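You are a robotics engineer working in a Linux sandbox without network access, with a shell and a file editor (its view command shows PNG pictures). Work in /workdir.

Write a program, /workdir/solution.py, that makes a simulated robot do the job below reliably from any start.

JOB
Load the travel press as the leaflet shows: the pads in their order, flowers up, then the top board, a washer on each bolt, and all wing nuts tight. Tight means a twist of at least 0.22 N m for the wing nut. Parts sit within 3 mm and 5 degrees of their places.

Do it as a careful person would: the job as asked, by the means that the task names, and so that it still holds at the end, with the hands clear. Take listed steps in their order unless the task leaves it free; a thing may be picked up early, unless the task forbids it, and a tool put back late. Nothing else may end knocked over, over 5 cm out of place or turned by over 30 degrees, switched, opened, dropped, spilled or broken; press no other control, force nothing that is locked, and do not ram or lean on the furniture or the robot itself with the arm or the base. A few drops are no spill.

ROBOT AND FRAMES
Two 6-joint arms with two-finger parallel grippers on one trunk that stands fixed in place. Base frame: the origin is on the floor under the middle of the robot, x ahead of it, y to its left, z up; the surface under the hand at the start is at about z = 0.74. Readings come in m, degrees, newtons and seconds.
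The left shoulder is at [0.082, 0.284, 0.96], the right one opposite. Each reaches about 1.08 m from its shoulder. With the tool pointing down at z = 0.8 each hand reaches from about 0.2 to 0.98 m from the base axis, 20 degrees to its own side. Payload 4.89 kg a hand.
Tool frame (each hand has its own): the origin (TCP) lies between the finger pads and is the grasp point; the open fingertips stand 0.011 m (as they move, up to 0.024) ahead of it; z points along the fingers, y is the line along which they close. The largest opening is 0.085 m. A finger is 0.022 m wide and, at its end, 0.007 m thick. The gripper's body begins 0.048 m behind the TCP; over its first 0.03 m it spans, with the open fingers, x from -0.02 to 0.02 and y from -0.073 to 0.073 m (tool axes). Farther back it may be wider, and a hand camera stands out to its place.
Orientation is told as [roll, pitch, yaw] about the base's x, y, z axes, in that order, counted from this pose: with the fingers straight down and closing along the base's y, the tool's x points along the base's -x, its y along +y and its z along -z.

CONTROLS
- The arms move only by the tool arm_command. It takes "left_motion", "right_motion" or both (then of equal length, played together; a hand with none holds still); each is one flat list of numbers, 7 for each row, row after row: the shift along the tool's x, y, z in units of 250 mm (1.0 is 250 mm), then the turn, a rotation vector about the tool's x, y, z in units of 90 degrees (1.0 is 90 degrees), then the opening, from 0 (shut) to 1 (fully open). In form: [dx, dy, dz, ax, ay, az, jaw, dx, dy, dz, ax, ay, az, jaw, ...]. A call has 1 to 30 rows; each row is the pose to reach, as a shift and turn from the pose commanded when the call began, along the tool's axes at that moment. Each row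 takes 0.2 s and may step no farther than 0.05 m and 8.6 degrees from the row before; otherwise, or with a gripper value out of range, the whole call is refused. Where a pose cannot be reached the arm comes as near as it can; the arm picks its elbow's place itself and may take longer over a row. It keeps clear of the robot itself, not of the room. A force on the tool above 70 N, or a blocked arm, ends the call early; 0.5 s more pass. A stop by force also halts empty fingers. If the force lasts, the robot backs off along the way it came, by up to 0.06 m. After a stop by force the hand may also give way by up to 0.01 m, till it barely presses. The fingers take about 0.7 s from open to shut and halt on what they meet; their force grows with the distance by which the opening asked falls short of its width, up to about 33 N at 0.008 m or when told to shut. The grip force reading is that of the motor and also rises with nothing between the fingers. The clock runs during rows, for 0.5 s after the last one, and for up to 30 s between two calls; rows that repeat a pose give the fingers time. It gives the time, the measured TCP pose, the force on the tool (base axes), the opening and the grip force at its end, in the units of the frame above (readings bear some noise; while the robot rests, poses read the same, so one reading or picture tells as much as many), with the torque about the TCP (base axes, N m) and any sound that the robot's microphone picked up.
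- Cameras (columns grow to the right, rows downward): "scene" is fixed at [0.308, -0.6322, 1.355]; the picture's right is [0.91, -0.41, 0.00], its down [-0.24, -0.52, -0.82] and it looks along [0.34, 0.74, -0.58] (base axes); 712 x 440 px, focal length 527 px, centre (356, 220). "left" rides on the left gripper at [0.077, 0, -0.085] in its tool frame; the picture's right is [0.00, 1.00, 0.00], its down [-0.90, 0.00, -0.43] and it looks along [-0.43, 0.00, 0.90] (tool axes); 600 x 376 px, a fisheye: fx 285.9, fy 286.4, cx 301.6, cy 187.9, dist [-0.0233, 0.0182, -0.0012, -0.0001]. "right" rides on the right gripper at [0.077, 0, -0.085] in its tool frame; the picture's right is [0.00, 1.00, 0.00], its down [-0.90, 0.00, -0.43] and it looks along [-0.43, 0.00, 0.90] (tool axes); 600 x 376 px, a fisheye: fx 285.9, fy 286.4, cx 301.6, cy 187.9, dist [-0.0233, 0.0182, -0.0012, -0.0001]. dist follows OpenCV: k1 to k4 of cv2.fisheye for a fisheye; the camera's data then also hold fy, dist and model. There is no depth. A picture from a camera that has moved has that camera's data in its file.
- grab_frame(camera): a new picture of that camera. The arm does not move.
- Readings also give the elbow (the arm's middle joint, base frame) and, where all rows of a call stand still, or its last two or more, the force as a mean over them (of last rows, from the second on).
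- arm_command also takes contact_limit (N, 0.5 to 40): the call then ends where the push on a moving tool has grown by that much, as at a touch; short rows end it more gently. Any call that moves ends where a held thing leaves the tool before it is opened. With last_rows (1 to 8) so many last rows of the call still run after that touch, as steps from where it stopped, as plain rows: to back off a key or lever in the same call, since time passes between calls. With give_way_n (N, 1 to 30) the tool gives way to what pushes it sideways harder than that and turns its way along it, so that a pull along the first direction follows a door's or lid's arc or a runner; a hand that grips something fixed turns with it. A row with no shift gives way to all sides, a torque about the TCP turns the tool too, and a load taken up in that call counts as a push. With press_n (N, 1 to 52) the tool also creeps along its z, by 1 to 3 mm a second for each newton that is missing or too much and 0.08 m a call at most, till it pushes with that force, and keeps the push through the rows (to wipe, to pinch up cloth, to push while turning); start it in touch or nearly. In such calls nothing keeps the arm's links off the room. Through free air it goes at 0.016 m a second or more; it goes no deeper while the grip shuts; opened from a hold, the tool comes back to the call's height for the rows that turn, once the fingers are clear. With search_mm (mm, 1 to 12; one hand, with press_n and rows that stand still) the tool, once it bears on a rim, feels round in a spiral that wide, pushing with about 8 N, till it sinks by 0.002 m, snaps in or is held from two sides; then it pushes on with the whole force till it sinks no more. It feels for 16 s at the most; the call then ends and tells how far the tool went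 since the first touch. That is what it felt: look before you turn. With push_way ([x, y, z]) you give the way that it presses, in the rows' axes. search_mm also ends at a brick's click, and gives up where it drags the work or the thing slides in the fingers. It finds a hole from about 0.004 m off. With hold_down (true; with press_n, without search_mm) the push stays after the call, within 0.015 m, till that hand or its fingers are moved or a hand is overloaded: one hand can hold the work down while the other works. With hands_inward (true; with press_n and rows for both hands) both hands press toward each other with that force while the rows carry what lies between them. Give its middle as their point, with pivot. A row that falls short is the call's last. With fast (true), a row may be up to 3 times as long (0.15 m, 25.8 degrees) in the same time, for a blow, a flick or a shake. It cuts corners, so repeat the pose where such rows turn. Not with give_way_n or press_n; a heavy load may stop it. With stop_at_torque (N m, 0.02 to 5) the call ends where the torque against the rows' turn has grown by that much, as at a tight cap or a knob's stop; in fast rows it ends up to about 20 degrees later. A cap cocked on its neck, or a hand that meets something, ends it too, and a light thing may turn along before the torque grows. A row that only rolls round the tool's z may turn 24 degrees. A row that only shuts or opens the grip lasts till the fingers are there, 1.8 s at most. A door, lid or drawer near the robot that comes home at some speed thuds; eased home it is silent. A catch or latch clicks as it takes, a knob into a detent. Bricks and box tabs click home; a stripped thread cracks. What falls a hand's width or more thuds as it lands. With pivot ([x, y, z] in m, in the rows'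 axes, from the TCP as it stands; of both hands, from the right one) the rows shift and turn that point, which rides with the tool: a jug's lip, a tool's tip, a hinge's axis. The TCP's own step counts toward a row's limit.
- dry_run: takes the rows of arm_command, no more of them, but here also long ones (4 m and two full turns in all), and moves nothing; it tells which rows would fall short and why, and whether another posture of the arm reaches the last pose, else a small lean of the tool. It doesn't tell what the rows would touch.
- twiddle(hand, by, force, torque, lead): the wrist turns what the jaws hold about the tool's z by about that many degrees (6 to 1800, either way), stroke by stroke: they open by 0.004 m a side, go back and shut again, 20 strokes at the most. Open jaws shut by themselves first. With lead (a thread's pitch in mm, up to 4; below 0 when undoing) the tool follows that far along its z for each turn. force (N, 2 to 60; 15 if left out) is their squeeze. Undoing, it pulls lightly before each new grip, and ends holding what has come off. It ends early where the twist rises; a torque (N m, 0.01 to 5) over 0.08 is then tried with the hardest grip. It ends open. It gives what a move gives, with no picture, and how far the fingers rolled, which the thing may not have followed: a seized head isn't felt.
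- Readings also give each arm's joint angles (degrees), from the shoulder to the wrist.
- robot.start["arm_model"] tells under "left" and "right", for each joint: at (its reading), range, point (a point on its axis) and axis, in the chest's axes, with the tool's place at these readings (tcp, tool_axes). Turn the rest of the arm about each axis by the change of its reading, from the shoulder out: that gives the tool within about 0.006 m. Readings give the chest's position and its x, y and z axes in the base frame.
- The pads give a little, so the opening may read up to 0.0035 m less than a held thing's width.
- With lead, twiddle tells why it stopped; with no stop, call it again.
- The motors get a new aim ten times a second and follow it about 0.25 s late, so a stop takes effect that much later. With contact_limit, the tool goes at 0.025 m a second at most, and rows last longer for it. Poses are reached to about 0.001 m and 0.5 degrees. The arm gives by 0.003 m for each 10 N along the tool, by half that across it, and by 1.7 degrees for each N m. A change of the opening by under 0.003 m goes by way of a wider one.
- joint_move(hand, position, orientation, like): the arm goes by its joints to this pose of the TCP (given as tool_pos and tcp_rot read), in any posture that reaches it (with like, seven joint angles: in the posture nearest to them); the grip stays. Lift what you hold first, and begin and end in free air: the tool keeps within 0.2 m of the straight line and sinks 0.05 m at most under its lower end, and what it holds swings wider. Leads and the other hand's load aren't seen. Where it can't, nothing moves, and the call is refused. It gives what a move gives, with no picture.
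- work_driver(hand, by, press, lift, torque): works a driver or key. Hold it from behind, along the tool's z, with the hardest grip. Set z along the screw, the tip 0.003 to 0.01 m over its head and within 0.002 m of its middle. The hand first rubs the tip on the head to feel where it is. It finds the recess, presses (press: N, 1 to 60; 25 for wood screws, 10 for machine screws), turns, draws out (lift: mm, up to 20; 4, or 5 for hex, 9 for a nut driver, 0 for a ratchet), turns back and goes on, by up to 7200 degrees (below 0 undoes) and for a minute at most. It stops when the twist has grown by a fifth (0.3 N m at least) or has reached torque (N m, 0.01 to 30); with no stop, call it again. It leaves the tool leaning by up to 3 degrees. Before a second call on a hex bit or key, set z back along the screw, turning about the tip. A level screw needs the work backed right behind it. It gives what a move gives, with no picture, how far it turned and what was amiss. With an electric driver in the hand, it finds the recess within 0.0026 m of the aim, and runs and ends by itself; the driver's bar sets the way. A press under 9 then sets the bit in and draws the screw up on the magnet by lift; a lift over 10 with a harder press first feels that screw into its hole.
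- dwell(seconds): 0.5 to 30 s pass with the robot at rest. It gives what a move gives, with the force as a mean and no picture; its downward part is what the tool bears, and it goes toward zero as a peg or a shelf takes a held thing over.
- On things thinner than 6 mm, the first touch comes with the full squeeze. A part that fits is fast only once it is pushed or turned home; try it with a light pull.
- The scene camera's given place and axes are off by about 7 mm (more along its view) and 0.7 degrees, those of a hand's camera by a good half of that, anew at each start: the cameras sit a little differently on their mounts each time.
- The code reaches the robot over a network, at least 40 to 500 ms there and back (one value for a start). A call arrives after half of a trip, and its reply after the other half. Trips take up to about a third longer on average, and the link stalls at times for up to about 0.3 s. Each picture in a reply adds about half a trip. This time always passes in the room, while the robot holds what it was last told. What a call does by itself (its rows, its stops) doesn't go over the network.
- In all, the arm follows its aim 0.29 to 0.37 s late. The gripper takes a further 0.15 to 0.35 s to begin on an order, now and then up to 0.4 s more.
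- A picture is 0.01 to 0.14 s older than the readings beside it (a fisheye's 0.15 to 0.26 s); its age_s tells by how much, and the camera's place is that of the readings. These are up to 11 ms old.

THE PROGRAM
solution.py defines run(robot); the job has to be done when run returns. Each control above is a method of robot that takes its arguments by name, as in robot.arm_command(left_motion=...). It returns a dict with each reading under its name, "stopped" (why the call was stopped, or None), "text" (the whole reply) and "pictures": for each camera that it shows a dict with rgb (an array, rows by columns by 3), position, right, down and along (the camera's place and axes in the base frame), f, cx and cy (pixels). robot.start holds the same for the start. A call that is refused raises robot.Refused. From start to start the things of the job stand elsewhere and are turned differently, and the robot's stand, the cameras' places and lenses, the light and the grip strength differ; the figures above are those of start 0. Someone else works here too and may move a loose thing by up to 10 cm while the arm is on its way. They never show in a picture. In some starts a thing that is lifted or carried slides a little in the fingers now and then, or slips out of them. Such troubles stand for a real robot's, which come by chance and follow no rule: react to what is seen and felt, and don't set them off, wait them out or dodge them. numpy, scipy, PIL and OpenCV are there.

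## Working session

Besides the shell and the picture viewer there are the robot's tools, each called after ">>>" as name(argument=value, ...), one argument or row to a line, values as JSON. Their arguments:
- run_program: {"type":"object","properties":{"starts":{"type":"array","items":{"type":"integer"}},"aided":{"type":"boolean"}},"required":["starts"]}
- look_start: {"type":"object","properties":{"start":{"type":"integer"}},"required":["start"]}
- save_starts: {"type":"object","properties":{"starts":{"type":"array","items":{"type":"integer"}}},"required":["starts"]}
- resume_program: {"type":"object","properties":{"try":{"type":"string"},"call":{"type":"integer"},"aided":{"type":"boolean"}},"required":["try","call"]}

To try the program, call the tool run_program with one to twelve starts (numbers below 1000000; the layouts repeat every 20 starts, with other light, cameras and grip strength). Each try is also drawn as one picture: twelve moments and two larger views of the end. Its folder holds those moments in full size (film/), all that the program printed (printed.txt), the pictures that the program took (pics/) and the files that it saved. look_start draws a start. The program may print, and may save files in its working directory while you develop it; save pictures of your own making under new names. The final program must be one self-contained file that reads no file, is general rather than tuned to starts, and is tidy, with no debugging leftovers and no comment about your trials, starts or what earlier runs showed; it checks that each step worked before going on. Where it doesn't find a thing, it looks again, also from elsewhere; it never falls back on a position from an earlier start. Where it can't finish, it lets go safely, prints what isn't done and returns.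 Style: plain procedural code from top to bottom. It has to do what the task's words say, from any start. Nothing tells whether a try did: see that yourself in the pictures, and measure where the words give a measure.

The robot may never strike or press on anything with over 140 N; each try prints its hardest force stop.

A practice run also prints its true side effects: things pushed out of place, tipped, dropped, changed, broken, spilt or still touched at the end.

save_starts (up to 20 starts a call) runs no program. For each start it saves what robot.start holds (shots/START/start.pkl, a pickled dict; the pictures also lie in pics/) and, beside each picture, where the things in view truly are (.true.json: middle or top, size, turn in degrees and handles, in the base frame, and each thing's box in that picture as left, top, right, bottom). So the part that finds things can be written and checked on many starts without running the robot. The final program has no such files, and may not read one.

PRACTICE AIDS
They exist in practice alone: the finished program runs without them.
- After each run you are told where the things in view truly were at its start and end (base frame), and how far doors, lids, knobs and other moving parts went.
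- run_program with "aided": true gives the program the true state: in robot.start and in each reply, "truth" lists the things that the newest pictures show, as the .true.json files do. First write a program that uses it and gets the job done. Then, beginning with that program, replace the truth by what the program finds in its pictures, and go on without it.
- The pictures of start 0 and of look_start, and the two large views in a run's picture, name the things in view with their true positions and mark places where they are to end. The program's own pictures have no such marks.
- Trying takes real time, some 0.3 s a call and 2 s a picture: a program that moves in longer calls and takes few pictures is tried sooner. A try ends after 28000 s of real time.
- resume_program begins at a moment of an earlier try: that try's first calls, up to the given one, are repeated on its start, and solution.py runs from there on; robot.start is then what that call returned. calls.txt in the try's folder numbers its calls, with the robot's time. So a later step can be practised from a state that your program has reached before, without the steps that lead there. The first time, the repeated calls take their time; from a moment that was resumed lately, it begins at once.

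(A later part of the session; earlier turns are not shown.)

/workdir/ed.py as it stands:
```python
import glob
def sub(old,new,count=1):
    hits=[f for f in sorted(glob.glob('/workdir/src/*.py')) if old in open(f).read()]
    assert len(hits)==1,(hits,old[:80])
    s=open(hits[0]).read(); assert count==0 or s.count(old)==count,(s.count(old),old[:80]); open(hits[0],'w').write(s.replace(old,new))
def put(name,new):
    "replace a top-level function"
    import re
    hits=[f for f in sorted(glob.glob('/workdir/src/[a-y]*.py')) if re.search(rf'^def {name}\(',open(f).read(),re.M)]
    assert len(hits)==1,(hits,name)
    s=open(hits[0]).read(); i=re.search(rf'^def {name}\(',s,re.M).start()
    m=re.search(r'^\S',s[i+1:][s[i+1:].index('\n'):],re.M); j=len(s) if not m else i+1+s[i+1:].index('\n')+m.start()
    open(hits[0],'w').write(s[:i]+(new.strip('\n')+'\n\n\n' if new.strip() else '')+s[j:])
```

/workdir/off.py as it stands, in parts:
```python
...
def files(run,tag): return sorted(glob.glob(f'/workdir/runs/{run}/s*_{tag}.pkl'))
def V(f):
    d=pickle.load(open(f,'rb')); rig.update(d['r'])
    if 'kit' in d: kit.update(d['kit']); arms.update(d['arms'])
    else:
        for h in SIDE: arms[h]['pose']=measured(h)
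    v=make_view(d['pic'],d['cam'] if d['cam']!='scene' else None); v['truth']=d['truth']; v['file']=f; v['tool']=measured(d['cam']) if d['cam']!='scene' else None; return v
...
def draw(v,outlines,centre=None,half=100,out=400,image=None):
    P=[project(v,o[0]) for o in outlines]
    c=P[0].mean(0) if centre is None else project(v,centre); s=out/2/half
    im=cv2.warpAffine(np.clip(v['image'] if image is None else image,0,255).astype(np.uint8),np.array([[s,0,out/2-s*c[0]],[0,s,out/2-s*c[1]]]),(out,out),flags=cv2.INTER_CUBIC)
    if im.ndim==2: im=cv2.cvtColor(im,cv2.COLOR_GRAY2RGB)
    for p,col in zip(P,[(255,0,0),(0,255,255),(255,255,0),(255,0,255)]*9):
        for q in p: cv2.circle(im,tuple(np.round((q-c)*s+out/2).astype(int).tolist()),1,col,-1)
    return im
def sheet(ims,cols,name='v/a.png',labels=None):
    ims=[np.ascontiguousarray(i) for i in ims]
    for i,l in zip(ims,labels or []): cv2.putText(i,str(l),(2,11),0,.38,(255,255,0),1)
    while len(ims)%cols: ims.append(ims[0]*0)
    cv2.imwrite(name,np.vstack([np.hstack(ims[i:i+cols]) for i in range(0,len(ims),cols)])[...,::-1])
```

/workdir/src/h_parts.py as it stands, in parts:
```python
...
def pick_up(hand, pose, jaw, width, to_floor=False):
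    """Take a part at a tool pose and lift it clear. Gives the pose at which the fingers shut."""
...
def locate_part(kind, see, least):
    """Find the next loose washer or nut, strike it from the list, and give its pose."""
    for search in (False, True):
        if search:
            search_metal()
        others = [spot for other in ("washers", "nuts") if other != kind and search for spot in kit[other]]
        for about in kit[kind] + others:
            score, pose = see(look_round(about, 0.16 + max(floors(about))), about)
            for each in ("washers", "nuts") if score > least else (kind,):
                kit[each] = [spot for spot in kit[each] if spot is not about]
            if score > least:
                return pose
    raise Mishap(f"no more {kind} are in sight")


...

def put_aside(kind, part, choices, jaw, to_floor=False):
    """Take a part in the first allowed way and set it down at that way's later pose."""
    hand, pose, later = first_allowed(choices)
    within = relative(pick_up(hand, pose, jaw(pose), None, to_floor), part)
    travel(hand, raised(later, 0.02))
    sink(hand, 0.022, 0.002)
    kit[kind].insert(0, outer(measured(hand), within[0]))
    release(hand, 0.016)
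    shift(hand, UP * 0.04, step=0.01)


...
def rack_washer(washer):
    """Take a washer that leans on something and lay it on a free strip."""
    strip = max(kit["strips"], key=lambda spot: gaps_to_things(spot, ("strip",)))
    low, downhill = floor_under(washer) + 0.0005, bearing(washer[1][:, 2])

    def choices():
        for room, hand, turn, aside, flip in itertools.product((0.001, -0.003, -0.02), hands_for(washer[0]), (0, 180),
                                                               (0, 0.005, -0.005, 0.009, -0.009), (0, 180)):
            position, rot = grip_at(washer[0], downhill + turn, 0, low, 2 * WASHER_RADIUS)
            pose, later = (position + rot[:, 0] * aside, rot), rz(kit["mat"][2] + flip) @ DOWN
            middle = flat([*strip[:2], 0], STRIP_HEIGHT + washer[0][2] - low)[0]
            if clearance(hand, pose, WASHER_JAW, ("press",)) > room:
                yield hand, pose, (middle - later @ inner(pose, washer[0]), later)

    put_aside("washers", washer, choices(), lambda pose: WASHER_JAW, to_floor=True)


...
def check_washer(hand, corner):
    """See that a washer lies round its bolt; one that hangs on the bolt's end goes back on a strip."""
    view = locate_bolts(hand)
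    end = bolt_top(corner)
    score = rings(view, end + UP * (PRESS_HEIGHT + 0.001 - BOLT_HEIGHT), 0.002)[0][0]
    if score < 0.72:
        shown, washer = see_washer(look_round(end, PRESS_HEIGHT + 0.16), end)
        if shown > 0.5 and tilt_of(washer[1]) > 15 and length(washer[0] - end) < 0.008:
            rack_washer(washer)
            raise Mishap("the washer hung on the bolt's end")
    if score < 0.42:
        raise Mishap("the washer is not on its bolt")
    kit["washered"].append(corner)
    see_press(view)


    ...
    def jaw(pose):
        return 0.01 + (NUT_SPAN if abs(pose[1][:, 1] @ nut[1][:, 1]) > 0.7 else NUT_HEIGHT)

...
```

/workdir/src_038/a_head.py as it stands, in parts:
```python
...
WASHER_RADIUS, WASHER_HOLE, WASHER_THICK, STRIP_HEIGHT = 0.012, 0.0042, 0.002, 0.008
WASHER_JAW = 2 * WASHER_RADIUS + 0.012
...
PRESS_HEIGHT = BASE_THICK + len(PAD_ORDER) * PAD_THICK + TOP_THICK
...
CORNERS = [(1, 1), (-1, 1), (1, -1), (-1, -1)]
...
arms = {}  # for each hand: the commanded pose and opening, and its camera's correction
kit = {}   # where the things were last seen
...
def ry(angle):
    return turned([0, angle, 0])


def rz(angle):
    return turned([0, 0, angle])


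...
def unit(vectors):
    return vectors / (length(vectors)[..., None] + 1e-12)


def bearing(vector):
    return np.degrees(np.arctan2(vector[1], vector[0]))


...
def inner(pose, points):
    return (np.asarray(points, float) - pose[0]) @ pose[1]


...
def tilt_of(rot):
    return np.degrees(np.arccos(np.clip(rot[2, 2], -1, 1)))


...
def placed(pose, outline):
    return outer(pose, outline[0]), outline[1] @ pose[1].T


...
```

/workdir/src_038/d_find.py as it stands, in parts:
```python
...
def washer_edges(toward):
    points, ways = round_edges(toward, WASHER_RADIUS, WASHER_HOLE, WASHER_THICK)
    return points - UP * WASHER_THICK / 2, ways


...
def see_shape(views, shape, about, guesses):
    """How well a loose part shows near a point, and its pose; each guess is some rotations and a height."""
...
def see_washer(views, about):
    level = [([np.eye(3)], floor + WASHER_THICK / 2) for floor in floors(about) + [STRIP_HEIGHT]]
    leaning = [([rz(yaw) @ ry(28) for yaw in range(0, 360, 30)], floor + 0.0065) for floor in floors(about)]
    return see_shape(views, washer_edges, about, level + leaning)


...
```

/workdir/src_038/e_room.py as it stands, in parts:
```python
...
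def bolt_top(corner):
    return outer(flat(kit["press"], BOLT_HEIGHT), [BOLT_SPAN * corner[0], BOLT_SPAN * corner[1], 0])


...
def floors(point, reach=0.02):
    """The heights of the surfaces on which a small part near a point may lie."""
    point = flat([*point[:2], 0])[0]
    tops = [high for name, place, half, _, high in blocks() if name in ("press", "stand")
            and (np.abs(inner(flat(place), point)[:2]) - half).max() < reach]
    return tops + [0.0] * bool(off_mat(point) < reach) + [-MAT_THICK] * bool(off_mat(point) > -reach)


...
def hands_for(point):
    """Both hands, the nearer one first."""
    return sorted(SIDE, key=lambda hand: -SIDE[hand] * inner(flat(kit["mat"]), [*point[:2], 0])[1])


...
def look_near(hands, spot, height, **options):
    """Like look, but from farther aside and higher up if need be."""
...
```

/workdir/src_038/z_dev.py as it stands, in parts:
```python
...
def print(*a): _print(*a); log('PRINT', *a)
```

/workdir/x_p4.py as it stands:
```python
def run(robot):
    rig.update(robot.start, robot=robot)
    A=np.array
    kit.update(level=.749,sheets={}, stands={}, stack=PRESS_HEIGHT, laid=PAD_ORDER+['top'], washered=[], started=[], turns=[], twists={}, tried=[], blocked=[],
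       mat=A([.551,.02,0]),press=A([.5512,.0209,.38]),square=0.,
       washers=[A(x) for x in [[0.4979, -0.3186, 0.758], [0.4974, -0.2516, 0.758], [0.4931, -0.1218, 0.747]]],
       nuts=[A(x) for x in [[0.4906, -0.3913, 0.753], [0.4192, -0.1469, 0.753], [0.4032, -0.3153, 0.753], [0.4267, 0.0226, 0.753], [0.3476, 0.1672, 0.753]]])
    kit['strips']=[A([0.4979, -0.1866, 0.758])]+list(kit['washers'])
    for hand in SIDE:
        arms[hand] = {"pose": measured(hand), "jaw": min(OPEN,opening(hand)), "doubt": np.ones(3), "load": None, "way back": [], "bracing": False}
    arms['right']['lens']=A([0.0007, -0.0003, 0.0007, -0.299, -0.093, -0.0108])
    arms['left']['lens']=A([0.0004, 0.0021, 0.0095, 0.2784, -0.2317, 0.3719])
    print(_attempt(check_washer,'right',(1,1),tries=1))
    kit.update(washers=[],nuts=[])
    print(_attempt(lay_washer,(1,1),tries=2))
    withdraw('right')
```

```bash
cd /workdir; cut -c1-250 runs/040_start206/log.txt | head -150
```

```text
2 582.5 check_washer/locate_bolts/locate_press/look_near/look/travel/steer r [604.5,20.4,868.4] [0.3,14.0,0.4] [-0.2,-0.4,0.1] T 0.03 o 85.1 0.1  
4 PIC s001_right_locate_press.pkl 
   = see_press True [0.5512, 0.0197, 0.5278] 0.5s
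5 DRY check_washer/look_round/look_near/look/allowed left hand would fall short: row 13, 14, 15, 16 (row 13: the arm would meet the other arm; short by 0.027 m and 1.0 degrees; no clear posture reaches the last pose from here; it does with the tool t
6 590.0 check_washer/look_round/look_near/look/allowed/make_room/steer r [458.1,-521.3,997.4] [0.1,0.0,0.1] [0.7,0.2,0.1] T 0.03 o 85.1 0.0  
8 594.7 check_washer/look_round/look_near/look/travel/steer l [665.0,74.6,866.0] [0.1,9.8,-0.2] [1.0,-0.2,0.3] T -0.01 o 85.1 0.2  
10 PIC s002_left_look_round.pkl 
12 599.5 check_washer/look_round/look_near/look/travel/steer l [594.6,151.7,856.9] [0.1,9.8,-0.2] [0.0,0.4,-0.5] T 0.01 o 85.1 0.2  
14 PIC s003_left_look_round.pkl 
16 604.7 check_washer/look_round/look_near/look/travel/steer l [592.8,-1.4,857.2] [0.1,9.8,-0.2] [-0.1,0.1,-0.6] T 0.01 o 85.1 0.1  
18 PIC s004_left_look_round.pkl 
   = see_washer [0.4914, [[0.6023, 0.0738, 0.8021], [-2.3, 48.0, 178.1]]]  0.8s
   = see_press True [0.5514, 0.0197, 0.3977] 0.6s
PRINT None
20 610.4 lay_washer/take_washer/locate_part/search_metal/locate_bolts/locate_press/look_near/look/travel/steer l [605.6,20.6,868.2] [0.3,14.1,0.4] [0.3,-0.4,0.1] T -0.01 o 85.1 0.0  
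22 PIC s005_left_locate_press.pkl 
   = see_press True [0.5519, 0.0197, 0.465] 0.5s
24 616.5 lay_washer/take_washer/locate_part/search_metal/overview/look_near/look/travel/steer l [662.6,299.3,956.0] [0.1,14.9,-0.1] [-0.1,-0.4,-0.6] T 0.0 o 85.1 0.1  
26 PIC s006_left_search_metal.pkl 
28 621.5 lay_washer/take_washer/locate_part/search_metal/overview/look_near/look/travel/steer l [503.4,319.4,957.3] [0.1,14.9,-0.1] [0.3,0.0,0.3] T -0.02 o 85.1 0.2  
30 PIC s007_left_search_metal.pkl 
32 626.9 lay_washer/take_washer/locate_part/search_metal/overview/look_near/look/travel/steer l [503.3,69.2,957.3] [0.1,15.0,-0.1] [0.0,0.0,0.9] T 0.01 o 85.1 0.1  
34 PIC s008_left_search_metal.pkl 
36 632.2 lay_washer/take_washer/locate_part/search_metal/overview/look_near/look/travel/steer l [683.7,69.8,957.2] [0.1,14.9,-0.1] [-0.2,-0.3,-0.2] T 0.01 o 85.1 0.0  
38 PIC s009_left_search_metal.pkl 
40 638.3 lay_washer/take_washer/locate_part/search_metal/overview/look_near/look/travel/steer r [683.1,-180.4,957.1] [0.2,14.8,0.1] [0.4,-0.1,0.8] T 0.01 o 85.1 0.0  
42 PIC s010_right_search_metal.pkl 
44 643.5 lay_washer/take_washer/locate_part/search_metal/overview/look_near/look/travel/steer r [483.1,-179.2,957.8] [0.2,14.8,0.2] [0.5,-0.7,-0.6] T -0.03 o 85.1 0.0  
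46 PIC s011_right_search_metal.pkl 
48 648.9 lay_washer/take_washer/locate_part/search_metal/overview/look_near/look/travel/steer r [503.5,-399.5,956.7] [0.0,15.1,0.0] [-0.5,0.7,-0.4] T -0.03 o 85.1 0.0  
50 PIC s012_right_search_metal.pkl 
52 654.2 lay_washer/take_washer/locate_part/search_metal/overview/look_near/look/travel/steer r [682.9,-400.0,957.5] [0.0,15.1,0.0] [-1.3,-0.2,-1.2] T 0.0 o 85.1 0.1  
54 PIC s013_right_search_metal.pkl 
   = note_metal None [[[0.4983, -0.2526, 0.758], [0.4983, -0.1198, 0.758], [0.497, 0.073, 0.794]], [[0.4924, -0.3933, 0.753], [0.4231, -0.1507, 0.753], [0.4031, -0.3132, 0.753], [0.4261, 0.0188, 0.753], [0.3476, -0.3357, 0.753]]] 5.1s
56 664.7 lay_washer/take_washer/locate_part/look_round/look_near/look/travel/steer r [559.9,-253.0,822.0] [0.0,9.9,0.0] [-0.9,-0.4,-0.2] T 0.0 o 85.1 0.0  
58 PIC s014_right_look_round.pkl 
60 669.8 lay_washer/take_washer/locate_part/look_round/look_near/look/travel/steer r [500.0,-193.7,811.8] [0.0,9.9,0.0] [-1.0,-0.5,-0.1] T 0.0 o 85.1 0.1  
62 PIC s015_right_look_round.pkl 
64 675.1 lay_washer/take_washer/locate_part/look_round/look_near/look/travel/steer r [500.5,-311.2,811.4] [0.0,9.9,0.0] [0.4,0.4,-1.0] T 0.02 o 85.1 0.0  
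66 PIC s016_right_look_round.pkl 
   = see_washer [0.8838, [[0.4981, -0.2519, 0.7578], [1.0, 1.0, -152.0]]]  0.7s
68 DRY lay_washer/take_washer/first_allowed/allowed right hand would fall short: row 10, 11, 12, 13, 14 (row 10: the arm would meet the other arm; short by 0.012 m and 0.0 degrees; no clear posture reaches the last pose from here; it does with the to
69 682.8 lay_washer/take_washer/first_allowed/allowed/make_room/steer l [460.4,520.6,999.5] [0.2,-0.2,-0.2] [0.2,-0.6,0.2] T 0.02 o 85.1 0.0  
71 685.9 lay_washer/take_washer/pick_up/come_down/travel/steer r [497.9,-252.4,800.6] [0.1,0.1,0.0] [0.3,0.0,-0.1] T 0.01 o 36.0 0.1  
72 688.3 lay_washer/take_washer/pick_up/come_down/sink r [497.2,-252.7,778.0] [0.1,0.1,0.0] [0.2,-0.2,0.8] T -0.02 o 36.0 0.1  
73 689.5 lay_washer/take_washer/pick_up/come_down/centre r [497.9,-251.2,777.6] [0.1,0.1,0.0] [0.3,0.4,0.3] T -0.03 o 36.0 0.1  
74 691.2 lay_washer/take_washer/pick_up/grasp r [498.7,-251.0,777.9] [0.1,0.1,0.0] [0.1,-0.3,0.6] T -0.02 o 24.0 37.9  | washe[498,-251,758]-90,1
75 693.1 lay_washer/take_washer/pick_up r [498.4,-251.1,807.3] [0.1,0.1,0.0] [0.1,0.2,0.5] T 0.02 o 24.0 37.5  | washe[498,-251,787]-90,1
76 698.4 lay_washer/feel_bolt/hover/travel/steer r [604.9,80.6,847.3] [0.1,0.1,0.5] [0.2,0.0,-0.3] T 0.04 o 24.0 37.8  | washe[604,81,828]-90,1
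77 699.6 lay_washer/feel_bolt/hover/centre r [606.5,81.4,846.8] [0.1,0.1,0.5] [-0.4,0.5,0.3] T -0.02 o 24.0 37.4  | washe[606,81,827]-89,1
78 701.6 lay_washer/feel_bolt/hover/sink r [606.4,81.2,832.4] [0.1,0.1,0.5] [0.7,0.7,0.1] T -0.03 o 24.0 37.4  | washe[601,69,802]-20,46 washe[606,81,813]-89,1
79 703.6 lay_washer/feel_bolt/sink r [607.5,80.6,829.0] [0.1,0.1,0.5] [0.0,-0.1,1.0] T -0.05 o 24.0 38.4 >> TOUCH | pink[551,19,774]-90,0 washe[602,64,801]12,36 washe[607,81,809]-89,1
80 705.0 lay_washer/feel_bolt/picture r [607.2,81.4,829.4] [0.1,0.1,0.5] [-0.8,-1.1,1.2] T -0.02 o 24.0 38.1  | washe[602,64,801]15,36 washe[606,81,810]-89,1
81 PIC s017_right_feel_bolt.pkl | yello[552,18,770]-90,0 washe[602,64,801]14,36
82 707.4 lay_washer/feel_bolt/hop r [604.1,74.2,832.0] [0.1,0.1,0.5] [-0.1,0.4,0.6] T 0.04 o 24.0 37.8  | washe[602,64,801]13,36 washe[604,74,812]-90,1
   = feel_bolt [0.6033, 0.0742, 0.8294]  0.2s
83 710.0 lay_washer/seat/sink r [604.0,73.9,825.5] [0.1,0.1,0.5] [0.0,0.7,1.1] T -0.04 o 24.0 38.7 >> TOUCH | washe[601,59,794]11,0 washe[603,74,806]-89,1
84 711.8 lay_washer/seat/hop r [603.6,73.8,832.7] [0.1,0.1,0.5] [0.5,-0.1,-0.3] T -0.03 o 24.0 38.1  | washe[603,74,813]-89,1
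85 714.5 lay_washer/seat/sink r [603.7,74.6,825.6] [0.1,0.1,0.5] [-0.2,-0.4,0.6] T -0.01 o 24.0 38.1 >> TOUCH | washe[603,75,806]-89,1
86 716.3 lay_washer/seat/hop r [602.7,73.9,832.4] [0.1,0.1,0.5] [-0.8,-0.7,-0.6] T -0.02 o 24.0 37.7  | washe[602,74,813]-89,1
87 718.9 lay_washer/seat/sink r [603.1,73.7,825.6] [0.1,0.1,0.5] [-0.5,-0.6,1.0] T 0.01 o 24.0 37.7 >> TOUCH 
88 720.8 lay_washer/seat/hop r [603.6,74.9,832.3] [0.1,0.1,0.5] [-0.2,0.5,-0.4] T -0.04 o 24.0 38.4  | washe[603,75,812]-89,1
89 723.2 lay_washer/seat/sink r [604.3,75.2,825.4] [0.1,0.1,0.5] [0.6,0.8,1.2] T 0.01 o 24.0 38.3 >> TOUCH | washe[604,75,806]-89,1
90 725.1 lay_washer/seat/hop r [601.6,74.1,831.4] [0.1,0.1,0.5] [-0.7,0.1,0.3] T 0.01 o 24.0 37.9  | washe[601,74,812]-89,1
91 727.7 lay_washer/seat/sink r [601.8,74.0,825.5] [0.1,0.1,0.5] [-0.9,0.3,1.3] T 0.04 o 24.0 38.3 >> TOUCH | washe[601,74,806]-89,1
92 729.6 lay_washer/seat/hop r [603.6,73.8,831.1] [0.1,0.1,0.5] [0.4,-0.6,0.4] T 0.0 o 24.0 38.0  | washe[603,74,811]-90,1
93 732.1 lay_washer/seat/sink r [604.5,73.5,825.4] [0.1,0.1,0.5] [-1.2,0.0,-0.6] T -0.01 o 24.0 37.6 >> TOUCH | washe[604,73,806]-90,1
94 733.9 lay_washer/seat/hop r [603.7,74.9,832.2] [0.1,0.1,0.5] [-0.6,-0.8,-0.4] T -0.02 o 24.0 37.9  
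95 736.4 lay_washer/seat/sink r [603.4,74.8,825.4] [0.1,0.1,0.5] [0.6,0.2,0.6] T -0.03 o 24.0 37.9 >> TOUCH | washe[602,75,806]-89,1
96 738.3 lay_washer/seat/hop r [602.4,73.2,832.3] [0.1,0.1,0.5] [0.5,-0.6,-0.3] T -0.04 o 24.0 37.8  | washe[602,73,812]-90,1
97 740.9 lay_washer/seat/sink r [602.6,73.3,825.5] [0.1,0.1,0.5] [-0.8,0.8,0.9] T 0.0 o 24.0 37.8 >> TOUCH | washe[602,73,806]-89,1
98 742.8 lay_washer/seat/hop r [605.5,74.3,831.1] [0.1,0.1,0.5] [0.2,0.3,-1.1] T 0.0 o 24.0 37.9  | washe[605,74,811]-89,1
99 745.4 lay_washer/seat/sink r [605.3,74.4,825.0] [0.1,0.1,0.5] [0.8,0.2,0.2] T 0.01 o 24.0 38.6 >> TOUCH | washe[605,75,805]-89,1
100 747.2 lay_washer/seat/hop r [601.0,74.1,832.4] [0.1,0.1,0.5] [0.4,-0.6,-0.8] T 0.0 o 24.0 37.5  | washe[600,74,813]-89,1
101 749.9 lay_washer/seat/sink r [602.4,74.6,825.4] [0.1,0.1,0.5] [0.4,1.2,1.3] T 0.01 o 24.0 37.4 >> TOUCH 
102 751.7 lay_washer/seat/hop r [603.7,73.8,832.0] [0.1,0.1,0.5] [0.3,0.7,0.3] T 0.03 o 24.0 38.2  | washe[603,74,812]-90,1
103 754.3 lay_washer/seat/sink r [604.2,72.9,825.5] [0.1,0.1,0.5] [-0.2,-1.3,0.4] T -0.03 o 24.0 38.3 >> TOUCH | washe[603,73,806]-89,1
104 756.1 lay_washer/seat/hop r [603.8,75.8,831.4] [0.1,0.1,0.5] [-0.5,-0.4,-0.3] T 0.0 o 24.0 37.6  | washe[603,76,812]-89,1
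105 758.6 lay_washer/seat/sink r [603.3,75.7,825.4] [0.1,0.1,0.5] [0.2,0.1,1.2] T 0.01 o 24.0 38.5 >> TOUCH | washe[603,76,806]-89,1
PRINT lay_washer (1, 1) - it does not go over the bolt
106 765.5 let_go/travel/steer r [498.7,-250.5,797.2] [0.3,0.0,0.1] [-0.1,-0.1,0.2] T 0.0 o 24.0 37.8  | washe[498,-251,777]-90,1
107 768.3 let_go/sink r [497.1,-250.4,777.6] [0.4,0.0,0.1] [0.4,-0.4,0.2] T 0.0 o 24.0 37.5 >> TOUCH | washe[497,-250,758]-90,1
108 769.9 let_go r [497.2,-250.5,777.6] [0.3,0.0,0.1] [0.1,0.4,0.3] T -0.03 o 37.0 0.1  | washe[497,-250,758]-90,0
109 772.1 let_go r [498.1,-251.1,884.4] [0.4,-0.1,0.0] [-0.7,-0.9,-1.0] T -0.02 o 37.0 0.1  
110 775.5 withdraw/travel/steer r [459.4,-519.7,998.0] [-0.1,0.1,0.1] [-0.1,-0.8,-0.1] T 0.0 o 84.7 0.1  
112 780.4 lay_washer/take_washer/locate_part/search_metal/locate_bolts/locate_press/look_near/look/travel/steer l [603.8,20.3,868.2] [0.0,13.8,0.0] [1.0,0.1,0.0] T 0.0 o 85.1 0.1  
114 PIC s018_left_locate_press.pkl 
   = see_press True [0.5522, 0.0195, -0.2083] 0.6s
116 786.6 lay_washer/take_washer/locate_part/search_metal/overview/look_near/look/travel/steer l [664.0,300.1,957.0] [0.2,14.9,0.1] [-0.6,0.4,1.1] T -0.01 o 85.1 0.0  
118 PIC s019_left_search_metal.pkl 
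120 791.6 lay_washer/take_washer/locate_part/search_metal/overview/look_near/look/travel/steer l [503.4,320.5,957.1] [0.2,14.9,0.1] [0.7,0.5,0.1] T 0.03 o 85.1 0.0  
122 PIC s020_left_search_metal.pkl 
124 797.0 lay_washer/take_washer/locate_part/search_metal/overview/look_near/look/travel/steer l [501.2,70.9,956.1] [0.2,14.9,0.1] [-0.1,0.4,-0.1] T 0.0 o 85.1 0.1  
126 PIC s021_left_search_metal.pkl 
128 802.3 lay_washer/take_washer/locate_part/search_metal/overview/look_near/look/travel/steer l [682.7,68.9,956.0] [0.2,14.9,0.1] [0.4,0.3,0.0] T -0.01 o 85.1 0.1  
130 PIC s022_left_search_metal.pkl 
132 808.6 lay_washer/take_washer/locate_part/search_metal/overview/look_near/look/travel/steer r [682.4,-180.1,957.0] [0.1,14.8,0.1] [0.2,0.3,0.9] T 0.0 o 84.7 0.1  
134 PIC s023_right_search_metal.pkl 
136 814.0 lay_washer/take_washer/locate_part/search_metal/overview/look_near/look/travel/steer r [483.9,-181.0,956.9] [0.1,14.8,0.1] [0.6,0.7,0.1] T 0.02 o 84.7 0.0  
138 PIC s024_right_search_metal.pkl 
140 819.4 lay_washer/take_washer/locate_part/search_metal/overview/look_near/look/travel/steer r [502.5,-400.5,957.2] [0.1,14.9,0.1] [-0.4,0.4,0.4] T 0.01 o 84.7 0.1  
142 PIC s025_right_search_metal.pkl 
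144 824.6 lay_washer/take_washer/locate_part/search_metal/overview/look_near/look/travel/steer r [683.4,-400.8,957.0] [0.1,14.8,0.1] [0.3,-0.2,0.0] T 0.02 o 84.7 0.0  
146 PIC s026_right_search_metal.pkl 
   = note_metal None [[[0.4966, -0.2508, 0.758], [0.4927, -0.1173, 0.747], [0.4973, 0.0726, 0.794]], [[0.493, -0.3927, 0.753], [0.4225, -0.151, 0.753], [0.4032, -0.3129, 0.753], [0.427, 0.0185, 0.753], [0.3462, -0.3369, 0.753]]] 5.3s
148 835.4 lay_washer/take_washer/locate_part/look_round/look_near/look/travel/steer r [557.5,-250.3,822.1] [0.1,10.2,0.1] [0.1,0.2,-0.6] T 0.02 o 84.7 0.0  
150 PIC s027_right_look_round.pkl 
152 840.4 lay_washer/take_washer/locate_part/look_round/look_near/look/travel/steer r [498.6,-191.1,812.4] [0.1,10.2,0.1] [0.5,0.4,0.6] T -0.05 o 84.7 0.0  
154 PIC s028_right_look_round.pkl 
156 845.8 lay_washer/take_washer/locate_part/look_round/look_near/look/travel/steer r [498.2,-310.0,812.2] [0.1,10.2,0.1] [1.2,-0.2,0.1] T -0.02 o 84.7 0.0  
158 PIC s029_right_look_round.pkl 
   = see_washer [0.8787, [[0.4967, -0.2502, 0.7579], [-0.6, 1.1, 124.7]]]  0.7s
160 DRY lay_washer/take_washer/first_allowed/allowed right hand would fall short: row 10, 11, 12, 13, 14 (row 10: the arm would meet the other arm; short by 0.013 m and 0.0 degrees; no clear posture reaches the last pose from here; it does with the t
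161 853.5 lay_washer/take_washer/first_allowed/allowed/make_room/steer l [460.4,521.4,999.0] [0.0,-0.1,-0.3] [0.2,-0.3,-0.2] T -0.03 o 85.1 0.0  
163 856.6 lay_washer/take_washer/pick_up/come_down/travel/steer r [496.3,-250.4,801.8] [0.2,-0.1,0.1] [0.6,-0.3,0.3] T 0.03 o 36.4 0.1  
164 859.1 lay_washer/take_washer/pick_up/come_down/sink r [495.7,-249.4,778.0] [0.2,-0.1,0.0] [0.1,0.7,-0.8] T 0.0 o 36.4 0.1  
165 860.3 lay_washer/take_washer/pick_up/come_down/centre r [495.9,-250.6,778.1] [0.2,-0.1,0.0] [0.1,0.3,-0.1] T 0.02 o 36.4 0.2  
166 861.9 lay_washer/take_washer/pick_up/grasp r [496.7,-250.3,777.9] [0.2,-0.1,0.0] [0.4,-0.2,-0.1] T -0.01 o 24.1 37.8  
167 863.8 lay_washer/take_washer/pick_up r [496.8,-250.3,807.8] [0.2,0.0,0.0] [0.3,-0.9,0.1] T -0.01 o 24.1 37.8  | washe[497,-250,788]-90,1
168 869.1 lay_washer/feel_bolt/hover/travel/steer r [606.0,79.6,846.7] [0.0,0.0,-0.5] [-0.1,0.6,0.4] T 0.04 o 24.1 37.9  | washe[606,80,827]-90,1
169 871.1 lay_washer/feel_bolt/hover/sink r [607.4,79.7,830.3] [0.0,0.0,-0.5] [-0.5,0.4,0.0] T 0.01 o 24.1 37.7  | washe[607,80,811]-90,1
170 873.5 lay_washer/feel_bolt/sink r [607.5,79.9,825.8] [0.0,0.0,-0.5] [0.0,0.3,0.3] T -0.03 o 24.1 37.7 >> TOUCH | washe[607,80,806]-90,1
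172 PIC s030_right_feel_bolt.pkl 
173 877.3 lay_washer/feel_bolt/hop r [606.7,73.4,828.4] [0.0,0.0,-0.5] [0.4,-0.6,-0.2] T 0.0 o 24.1 37.6  | washe[606,73,808]-90,1
   = feel_bolt [0.6065, 0.0733, 0.8258]  0.2s
174 879.4 lay_washer/seat/sink r [606.4,73.4,824.4] [0.0,0.1,-0.5] [-1.0,0.3,-0.2] T 0.01 o 24.1 37.6 >> TOUCH | washe[606,73,805]-90,1
175 881.1 lay_washer/seat/hop r [606.7,72.8,828.8] [0.0,0.0,-0.5] [-1.1,-0.6,0.1] T -0.01 o 24.1 37.5  | washe[607,73,809]-90,1
176 883.0 lay_washer/seat/sink r [606.6,73.1,825.1] [0.0,0.0,-0.5] [0.1,0.1,0.0] T 0.01 o 24.1 37.7 >> TOUCH 
177 884.6 lay_washer/seat/hop r [606.4,72.9,829.0] [0.0,0.0,-0.5] [0.3,1.4,-1.4] T -0.01 o 24.1 37.7  | washe[606,73,809]-90,1
178 886.8 lay_washer/seat/sink r [606.4,73.3,824.7] [0.0,0.1,-0.5] [-0.4,-0.1,0.6] T -0.02 o 24.1 37.4 >> TOUCH | washe[497,73,794]-110,0
179 888.4 lay_washer/seat/hop r [606.2,74.1,828.4] [0.0,0.0,-0.5] [-0.7,0.2,-0.7] T 0.02 o 24.1 37.7  | washe[606,74,809]-90,1
180 890.4 lay_washer/seat/sink r [607.1,73.6,825.1] [0.0,0.1,-0.5] [-0.3,-0.1,1.3] T -0.03 o 24.1 38.0 >> TOUCH | blue[552,22,778]-91,0 washe[607,74,805]-90,1
181 892.1 lay_washer/seat/hop r [605.3,72.9,828.3] [0.0,0.0,-0.5] [0.2,0.4,-0.2] T 0.0 o 24.1 37.7  | washe[605,73,809]-90,1
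182 895.0 lay_washer/seat/sink r [606.3,73.3,819.2] [0.0,0.0,-0.5] [0.1,0.2,1.5] T 0.01 o 24.1 37.4  | washe[606,73,799]-90,1
183 896.6 lay_washer/release r [606.2,73.1,818.4] [-0.1,0.0,-0.5] [-1.0,-0.4,1.1] T -0.01 o 34.7 0.1  | washe[601,57,794]11,0 washe[606,73,796]-90,7
185 899.4 lay_washer/check_washer/locate_bolts/locate_press/look_near/look/travel/steer r [606.8,19.4,868.3] [0.1,14.1,-0.4] [0.2,-1.2,-0.4] T -0.02 o 85.1 0.1  | washe[606,74,796]-90,7
187 PIC s031_right_locate_press.pkl 
   = see_press True [0.5523, 0.0196, -0.0452] 0.5s
   = see_press True [0.5523, 0.0196, -0.049] 0.5s
PRINT None
188 903.7 withdraw/let_go r [606.8,19.6,883.2] [0.1,14.0,-0.4] [-0.5,0.2,-0.3] T 0.02 o 85.1 0.1  
189 908.2 withdraw/travel/steer r [458.8,-519.7,997.1] [0.1,-0.1,-0.1] [0.3,-0.4,-0.8] T 0.03 o 85.1 0.0  
```

View /workdir/runs/040_start206/film.png

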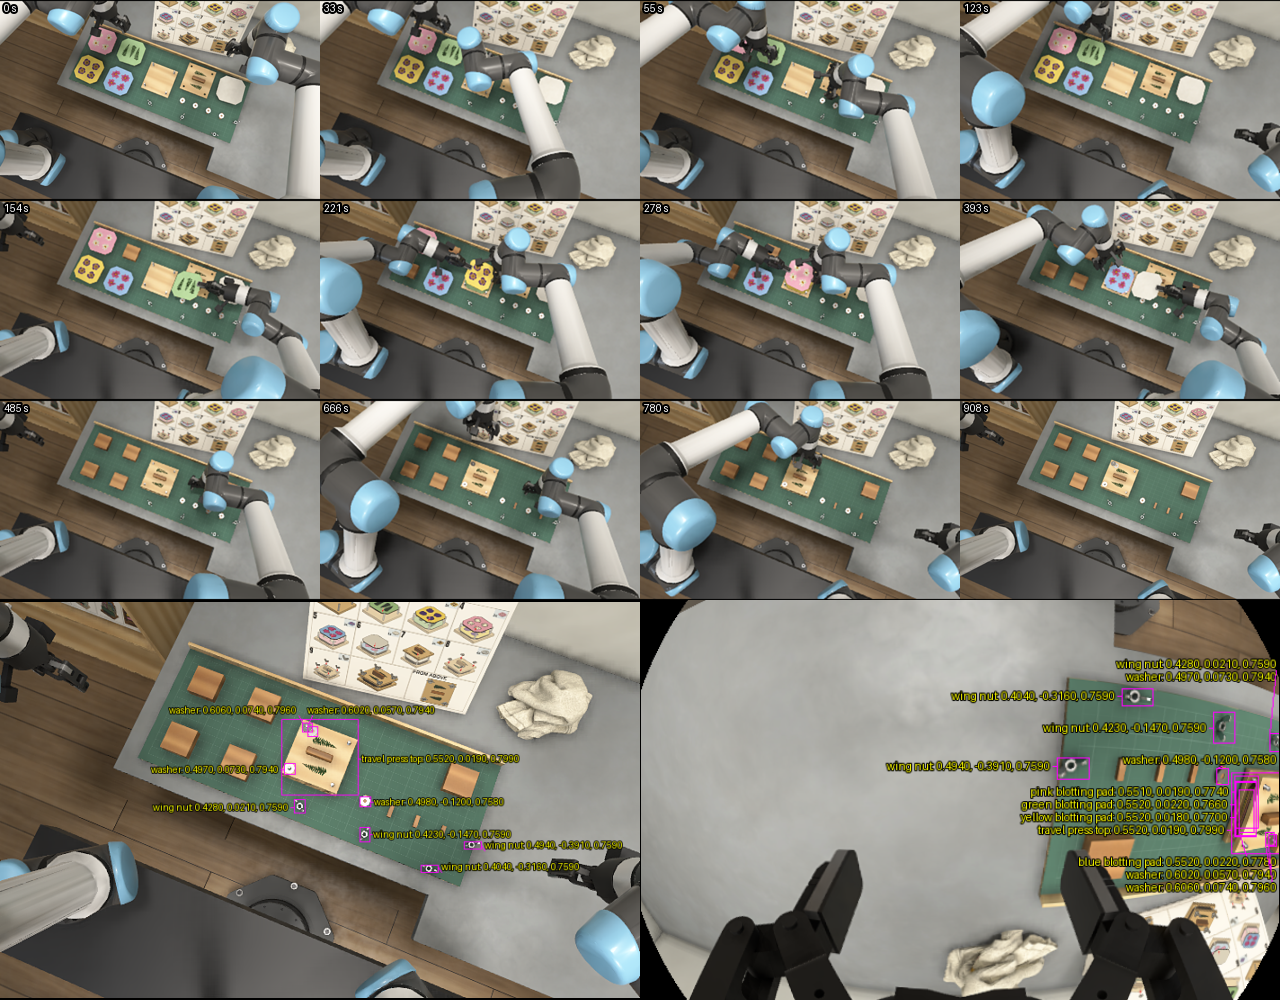

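```bash
cd /workdir && python - <<'EOF'
exec(open('off.py').read())
vs=[V(f) for f in files('040_start206','look_round')[:3]]
ims=[]
for c in CORNERS:
    e=bolt_top(c); s,p=see_washer(vs,e); print(c,round(s,2),(p[0]-e)*1000,tilt_of(p[1]))
    s2,p2=see_shape(vs,washer_edges,e,[([rz(yaw) @ ry(t) for yaw in range(0, 360, 15)], PRESS_HEIGHT+.012*np.sin(np.radians(t))) for t in (35,48,60)]); print('    steep',round(s2,2),(p2[0]-e)*1000,tilt_of(p2[1]))
    ims+=[draw(v,[placed(p,washer_edges(unit(inner(p,v['pose'][0]))))],centre=e,half=40,out=300) for v in vs]
sheet(ims[:6],3)
EOF
```

```text
(1, 1) 0.49 [-2.4  -0.39 -2.95] 48.05863506710332
    steep 0.5 [-2.4  -0.4  -2.91] 48.08127840185684
(-1, 1) 0.46 [  0.7    0.03 -10.79] 1.1126564383175248
    steep 0.52 [3.76 6.38 1.34] 59.48036894803746
(1, -1) 0.27 [  4.94  -3.9  -11.66] 3.9020298581288126
    steep 0.69 [10.   17.73 -1.68] 60.65396390451582
(-1, -1) 0.18 [-0.86 -3.13 -8.89] 12.695341272877853
    steep 0.44 [-9.68 17.03 -0.37] 70.63368845354601
```

View /workdir/v/a.png

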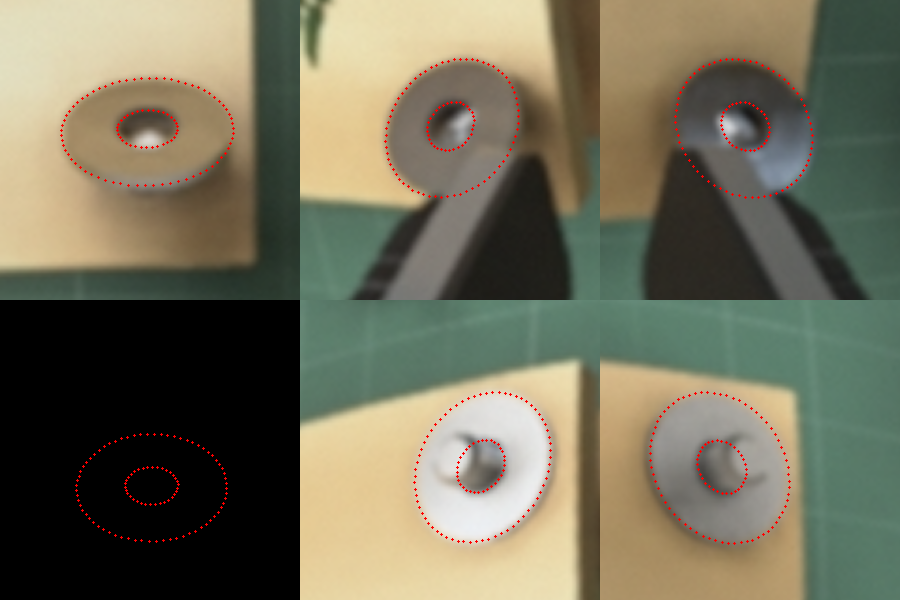

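```bash
cd /workdir && python - <<'EOF'
from ed import *
put('look_round','''
def look_round(spot, distance, floor=0.0):
    """Three pictures, from different places, of a spot on a surface of some height."""
    height = floor + distance
    views = [look_near(hands_for(spot), spot, height + 0.01, facing=kit["mat"][2], lean=10)]
    hand, eye = views[0]["hand"], views[0]["pose"][0]
    facing = bearing(-arms[hand]["pose"][1][:, 0])
    return views + [look_near([hand], eye + rz(facing) @ [-1, side, 0] * 0.37 * distance, height, facing=facing, lean=10)
                    for side in (1, -1)]
''')
sub("look_round(about, 0.16 + max(floors(about)))","look_round(about, 0.16, max(floors(about)))")
sub("look_round(end, PRESS_HEIGHT + 0.16)","look_round(end, 0.16, PRESS_HEIGHT)")
sub("if shown > 0.5 and","if shown > 0.4 and")
sub('''def put_aside(kind, part, choices, jaw, to_floor=False):''','''def put_aside(kind, part, choices, jaw, width=None, to_floor=False):''')
sub("pick_up(hand, pose, jaw(pose), None, to_floor)","pick_up(hand, pose, jaw(pose), width, to_floor)")
sub("lambda pose: WASHER_JAW, to_floor=True)","lambda pose: WASHER_JAW, 2 * WASHER_RADIUS, to_floor=True)")
EOF
grep -h "rack_washer.*grasp" runs/*/log.txt | cut -c1-220
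sed -i "s/washered=\[\], started/washered=[(-1,1)], started/; s/washers=\[A(x) for x in \[\[0.4979, -0.3186, 0.758\], /washers=[A(x) for x in [/; s/tries=2/tries=1/" x_p4.py; python mk.py extra=x_p4.py
```

```text
39 51.5 p_wdrop/take_washer/rack_washer/put_aside/pick_up/grasp r [602.7,-196.7,773.0] [0.0,0.0,89.8] [-1.1,-0.7,2.6] T 0.0 o 23.9 33.0  
102 131.9 p_wdrop/take_washer/rack_washer/put_aside/pick_up/grasp r [551.7,-338.6,773.1] [0.0,-0.1,-90.6] [1.0,0.2,2.8] T 0.02 o 23.9 33.8  | washe[552,-330,755]-90,25
151 201.4 p_wdrop/take_washer/rack_washer/put_aside/pick_up/grasp r [545.8,-298.9,772.9] [0.1,0.1,90.9] [-0.1,0.9,2.9] T 0.01 o 24.0 33.9  | washe[546,-304,754]1,22
196 266.4 p_wdrop/take_washer/rack_washer/put_aside/pick_up/grasp r [555.8,-338.3,773.0] [0.0,0.0,-90.8] [0.4,0.0,2.7] T -0.02 o 24.0 33.3  | washe[556,-331,755]-90,24
39 52.0 p_wdrop/take_washer/rack_washer/put_aside/pick_up/grasp r [602.7,-198.1,773.0] [0.0,0.0,90.3] [0.7,-0.7,2.5] T -0.02 o 24.0 32.9  | washe[603,-208,755]-90,27
103 144.3 p_wdrop/take_washer/rack_washer/put_aside/pick_up/grasp r [478.4,-240.0,764.0] [0.1,0.2,-0.9] [-0.7,0.3,4.0] T -0.07 o 23.7 32.9  | washe[483,-240,746]-174,26
63 88.0 p_wdrop/take_washer/rack_washer/put_aside/pick_up/grasp r [426.4,-208.6,764.0] [-0.1,0.0,178.6] [-0.6,-2.5,2.8] T -0.03 o 23.9 33.8  | washe[434,-209,746]-93,26
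110 157.8 p_wdrop/take_washer/rack_washer/put_aside/pick_up/grasp r [550.7,-206.3,772.9] [0.0,0.1,-89.9] [1.4,0.0,2.4] T -0.06 o 23.6 33.5  | washe[551,-198,755]85,25
155 222.9 p_wdrop/take_washer/rack_washer/put_aside/pick_up/grasp r [544.9,-166.0,772.9] [-0.1,-0.1,90.2] [-1.4,-0.2,2.6] T 0.01 o 23.8 33.9  
200 288.2 p_wdrop/take_washer/rack_washer/put_aside/pick_up/grasp r [558.1,-206.7,772.9] [0.0,0.1,-90.4] [-1.1,-0.5,2.5] T -0.02 o 23.2 33.8  | washe[558,-199,755]74,23
1925 lines
unused: ['__doc__']
```

>>> resume_program(
  try="038_start206",
  call=315,
  aided=true,
)

```text
start 206: the program ran to its end; ended at 768 s after 105 calls; force stops 0; side effects: none; picture: runs/041_start206/film.png
truly, at the start (base frame, m): green blotting pad middle [0.627, 0.2, 0.775], turned -87.0 degrees; yellow blotting pad middle [0.47, 0.355, 0.775], turned -94.0 degrees; pink blotting pad middle [0.627, 0.355, 0.775], turned -88.0 degrees; blue blotting pad middle [0.47, 0.2, 0.775], turned -92.0 degrees; white blotting pad middle [0.627, -0.315, 0.775], turned -86.0 degrees; travel press top middle [0.62, -0.155, 0.765], turned -90.0 degrees; washer middle [0.498, -0.12, 0.758], turned -90.0 degrees; washer middle [0.498, -0.186, 0.758], turned -90.0 degrees; washer middle [0.498, -0.252, 0.758], turned -90.0 degrees; washer middle [0.498, -0.318, 0.758], turned -90.0 degrees; wing nut middle [0.494, -0.391, 0.759], turned -58.0 degrees; wing nut middle [0.428, 0.021, 0.759], turned -123.0 degrees; wing nut middle [0.423, -0.147, 0.759], turned 170.0 degrees; wing nut middle [0.404, -0.316, 0.759], turned -88.0 degrees; travel press leaflet middle [0.863, -0.053, 0.873], turned -81.0 degrees; travel press work board middle [0.552, 0.02, 0.756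], turned -90.0 degrees
truly, at the end (base frame, m): green blotting pad middle [0.551, 0.022, 0.766], turned -89.0 degrees; yellow blotting pad middle [0.551, 0.018, 0.77], turned -90.0 degrees; pink blotting pad middle [0.551, 0.019, 0.774], turned -90.0 degrees; blue blotting pad middle [0.551, 0.022, 0.778], turned -90.0 degrees; travel press top middle [0.552, 0.02, 0.799], turned -89.0 degrees; washer middle [0.498, -0.12, 0.758], turned -90.0 degrees; washer middle [0.494, -0.186, 0.758], turned 111.0 degrees; washer middle [0.605, 0.074, 0.794], turned -90.0 degrees; washer middle [0.496, 0.074, 0.794], turned -109.0 degrees; wing nut middle [0.494, -0.391, 0.759], turned -58.0 degrees; wing nut middle [0.428, 0.021, 0.759], turned -123.0 degrees; wing nut middle [0.423, -0.147, 0.759], turned 170.0 degrees; wing nut middle [0.404, -0.316, 0.759], turned -88.0 degrees
check_washer right (1, 1) - the washer hung on the bolt's end
the washer hung on the bolt's end
None
```

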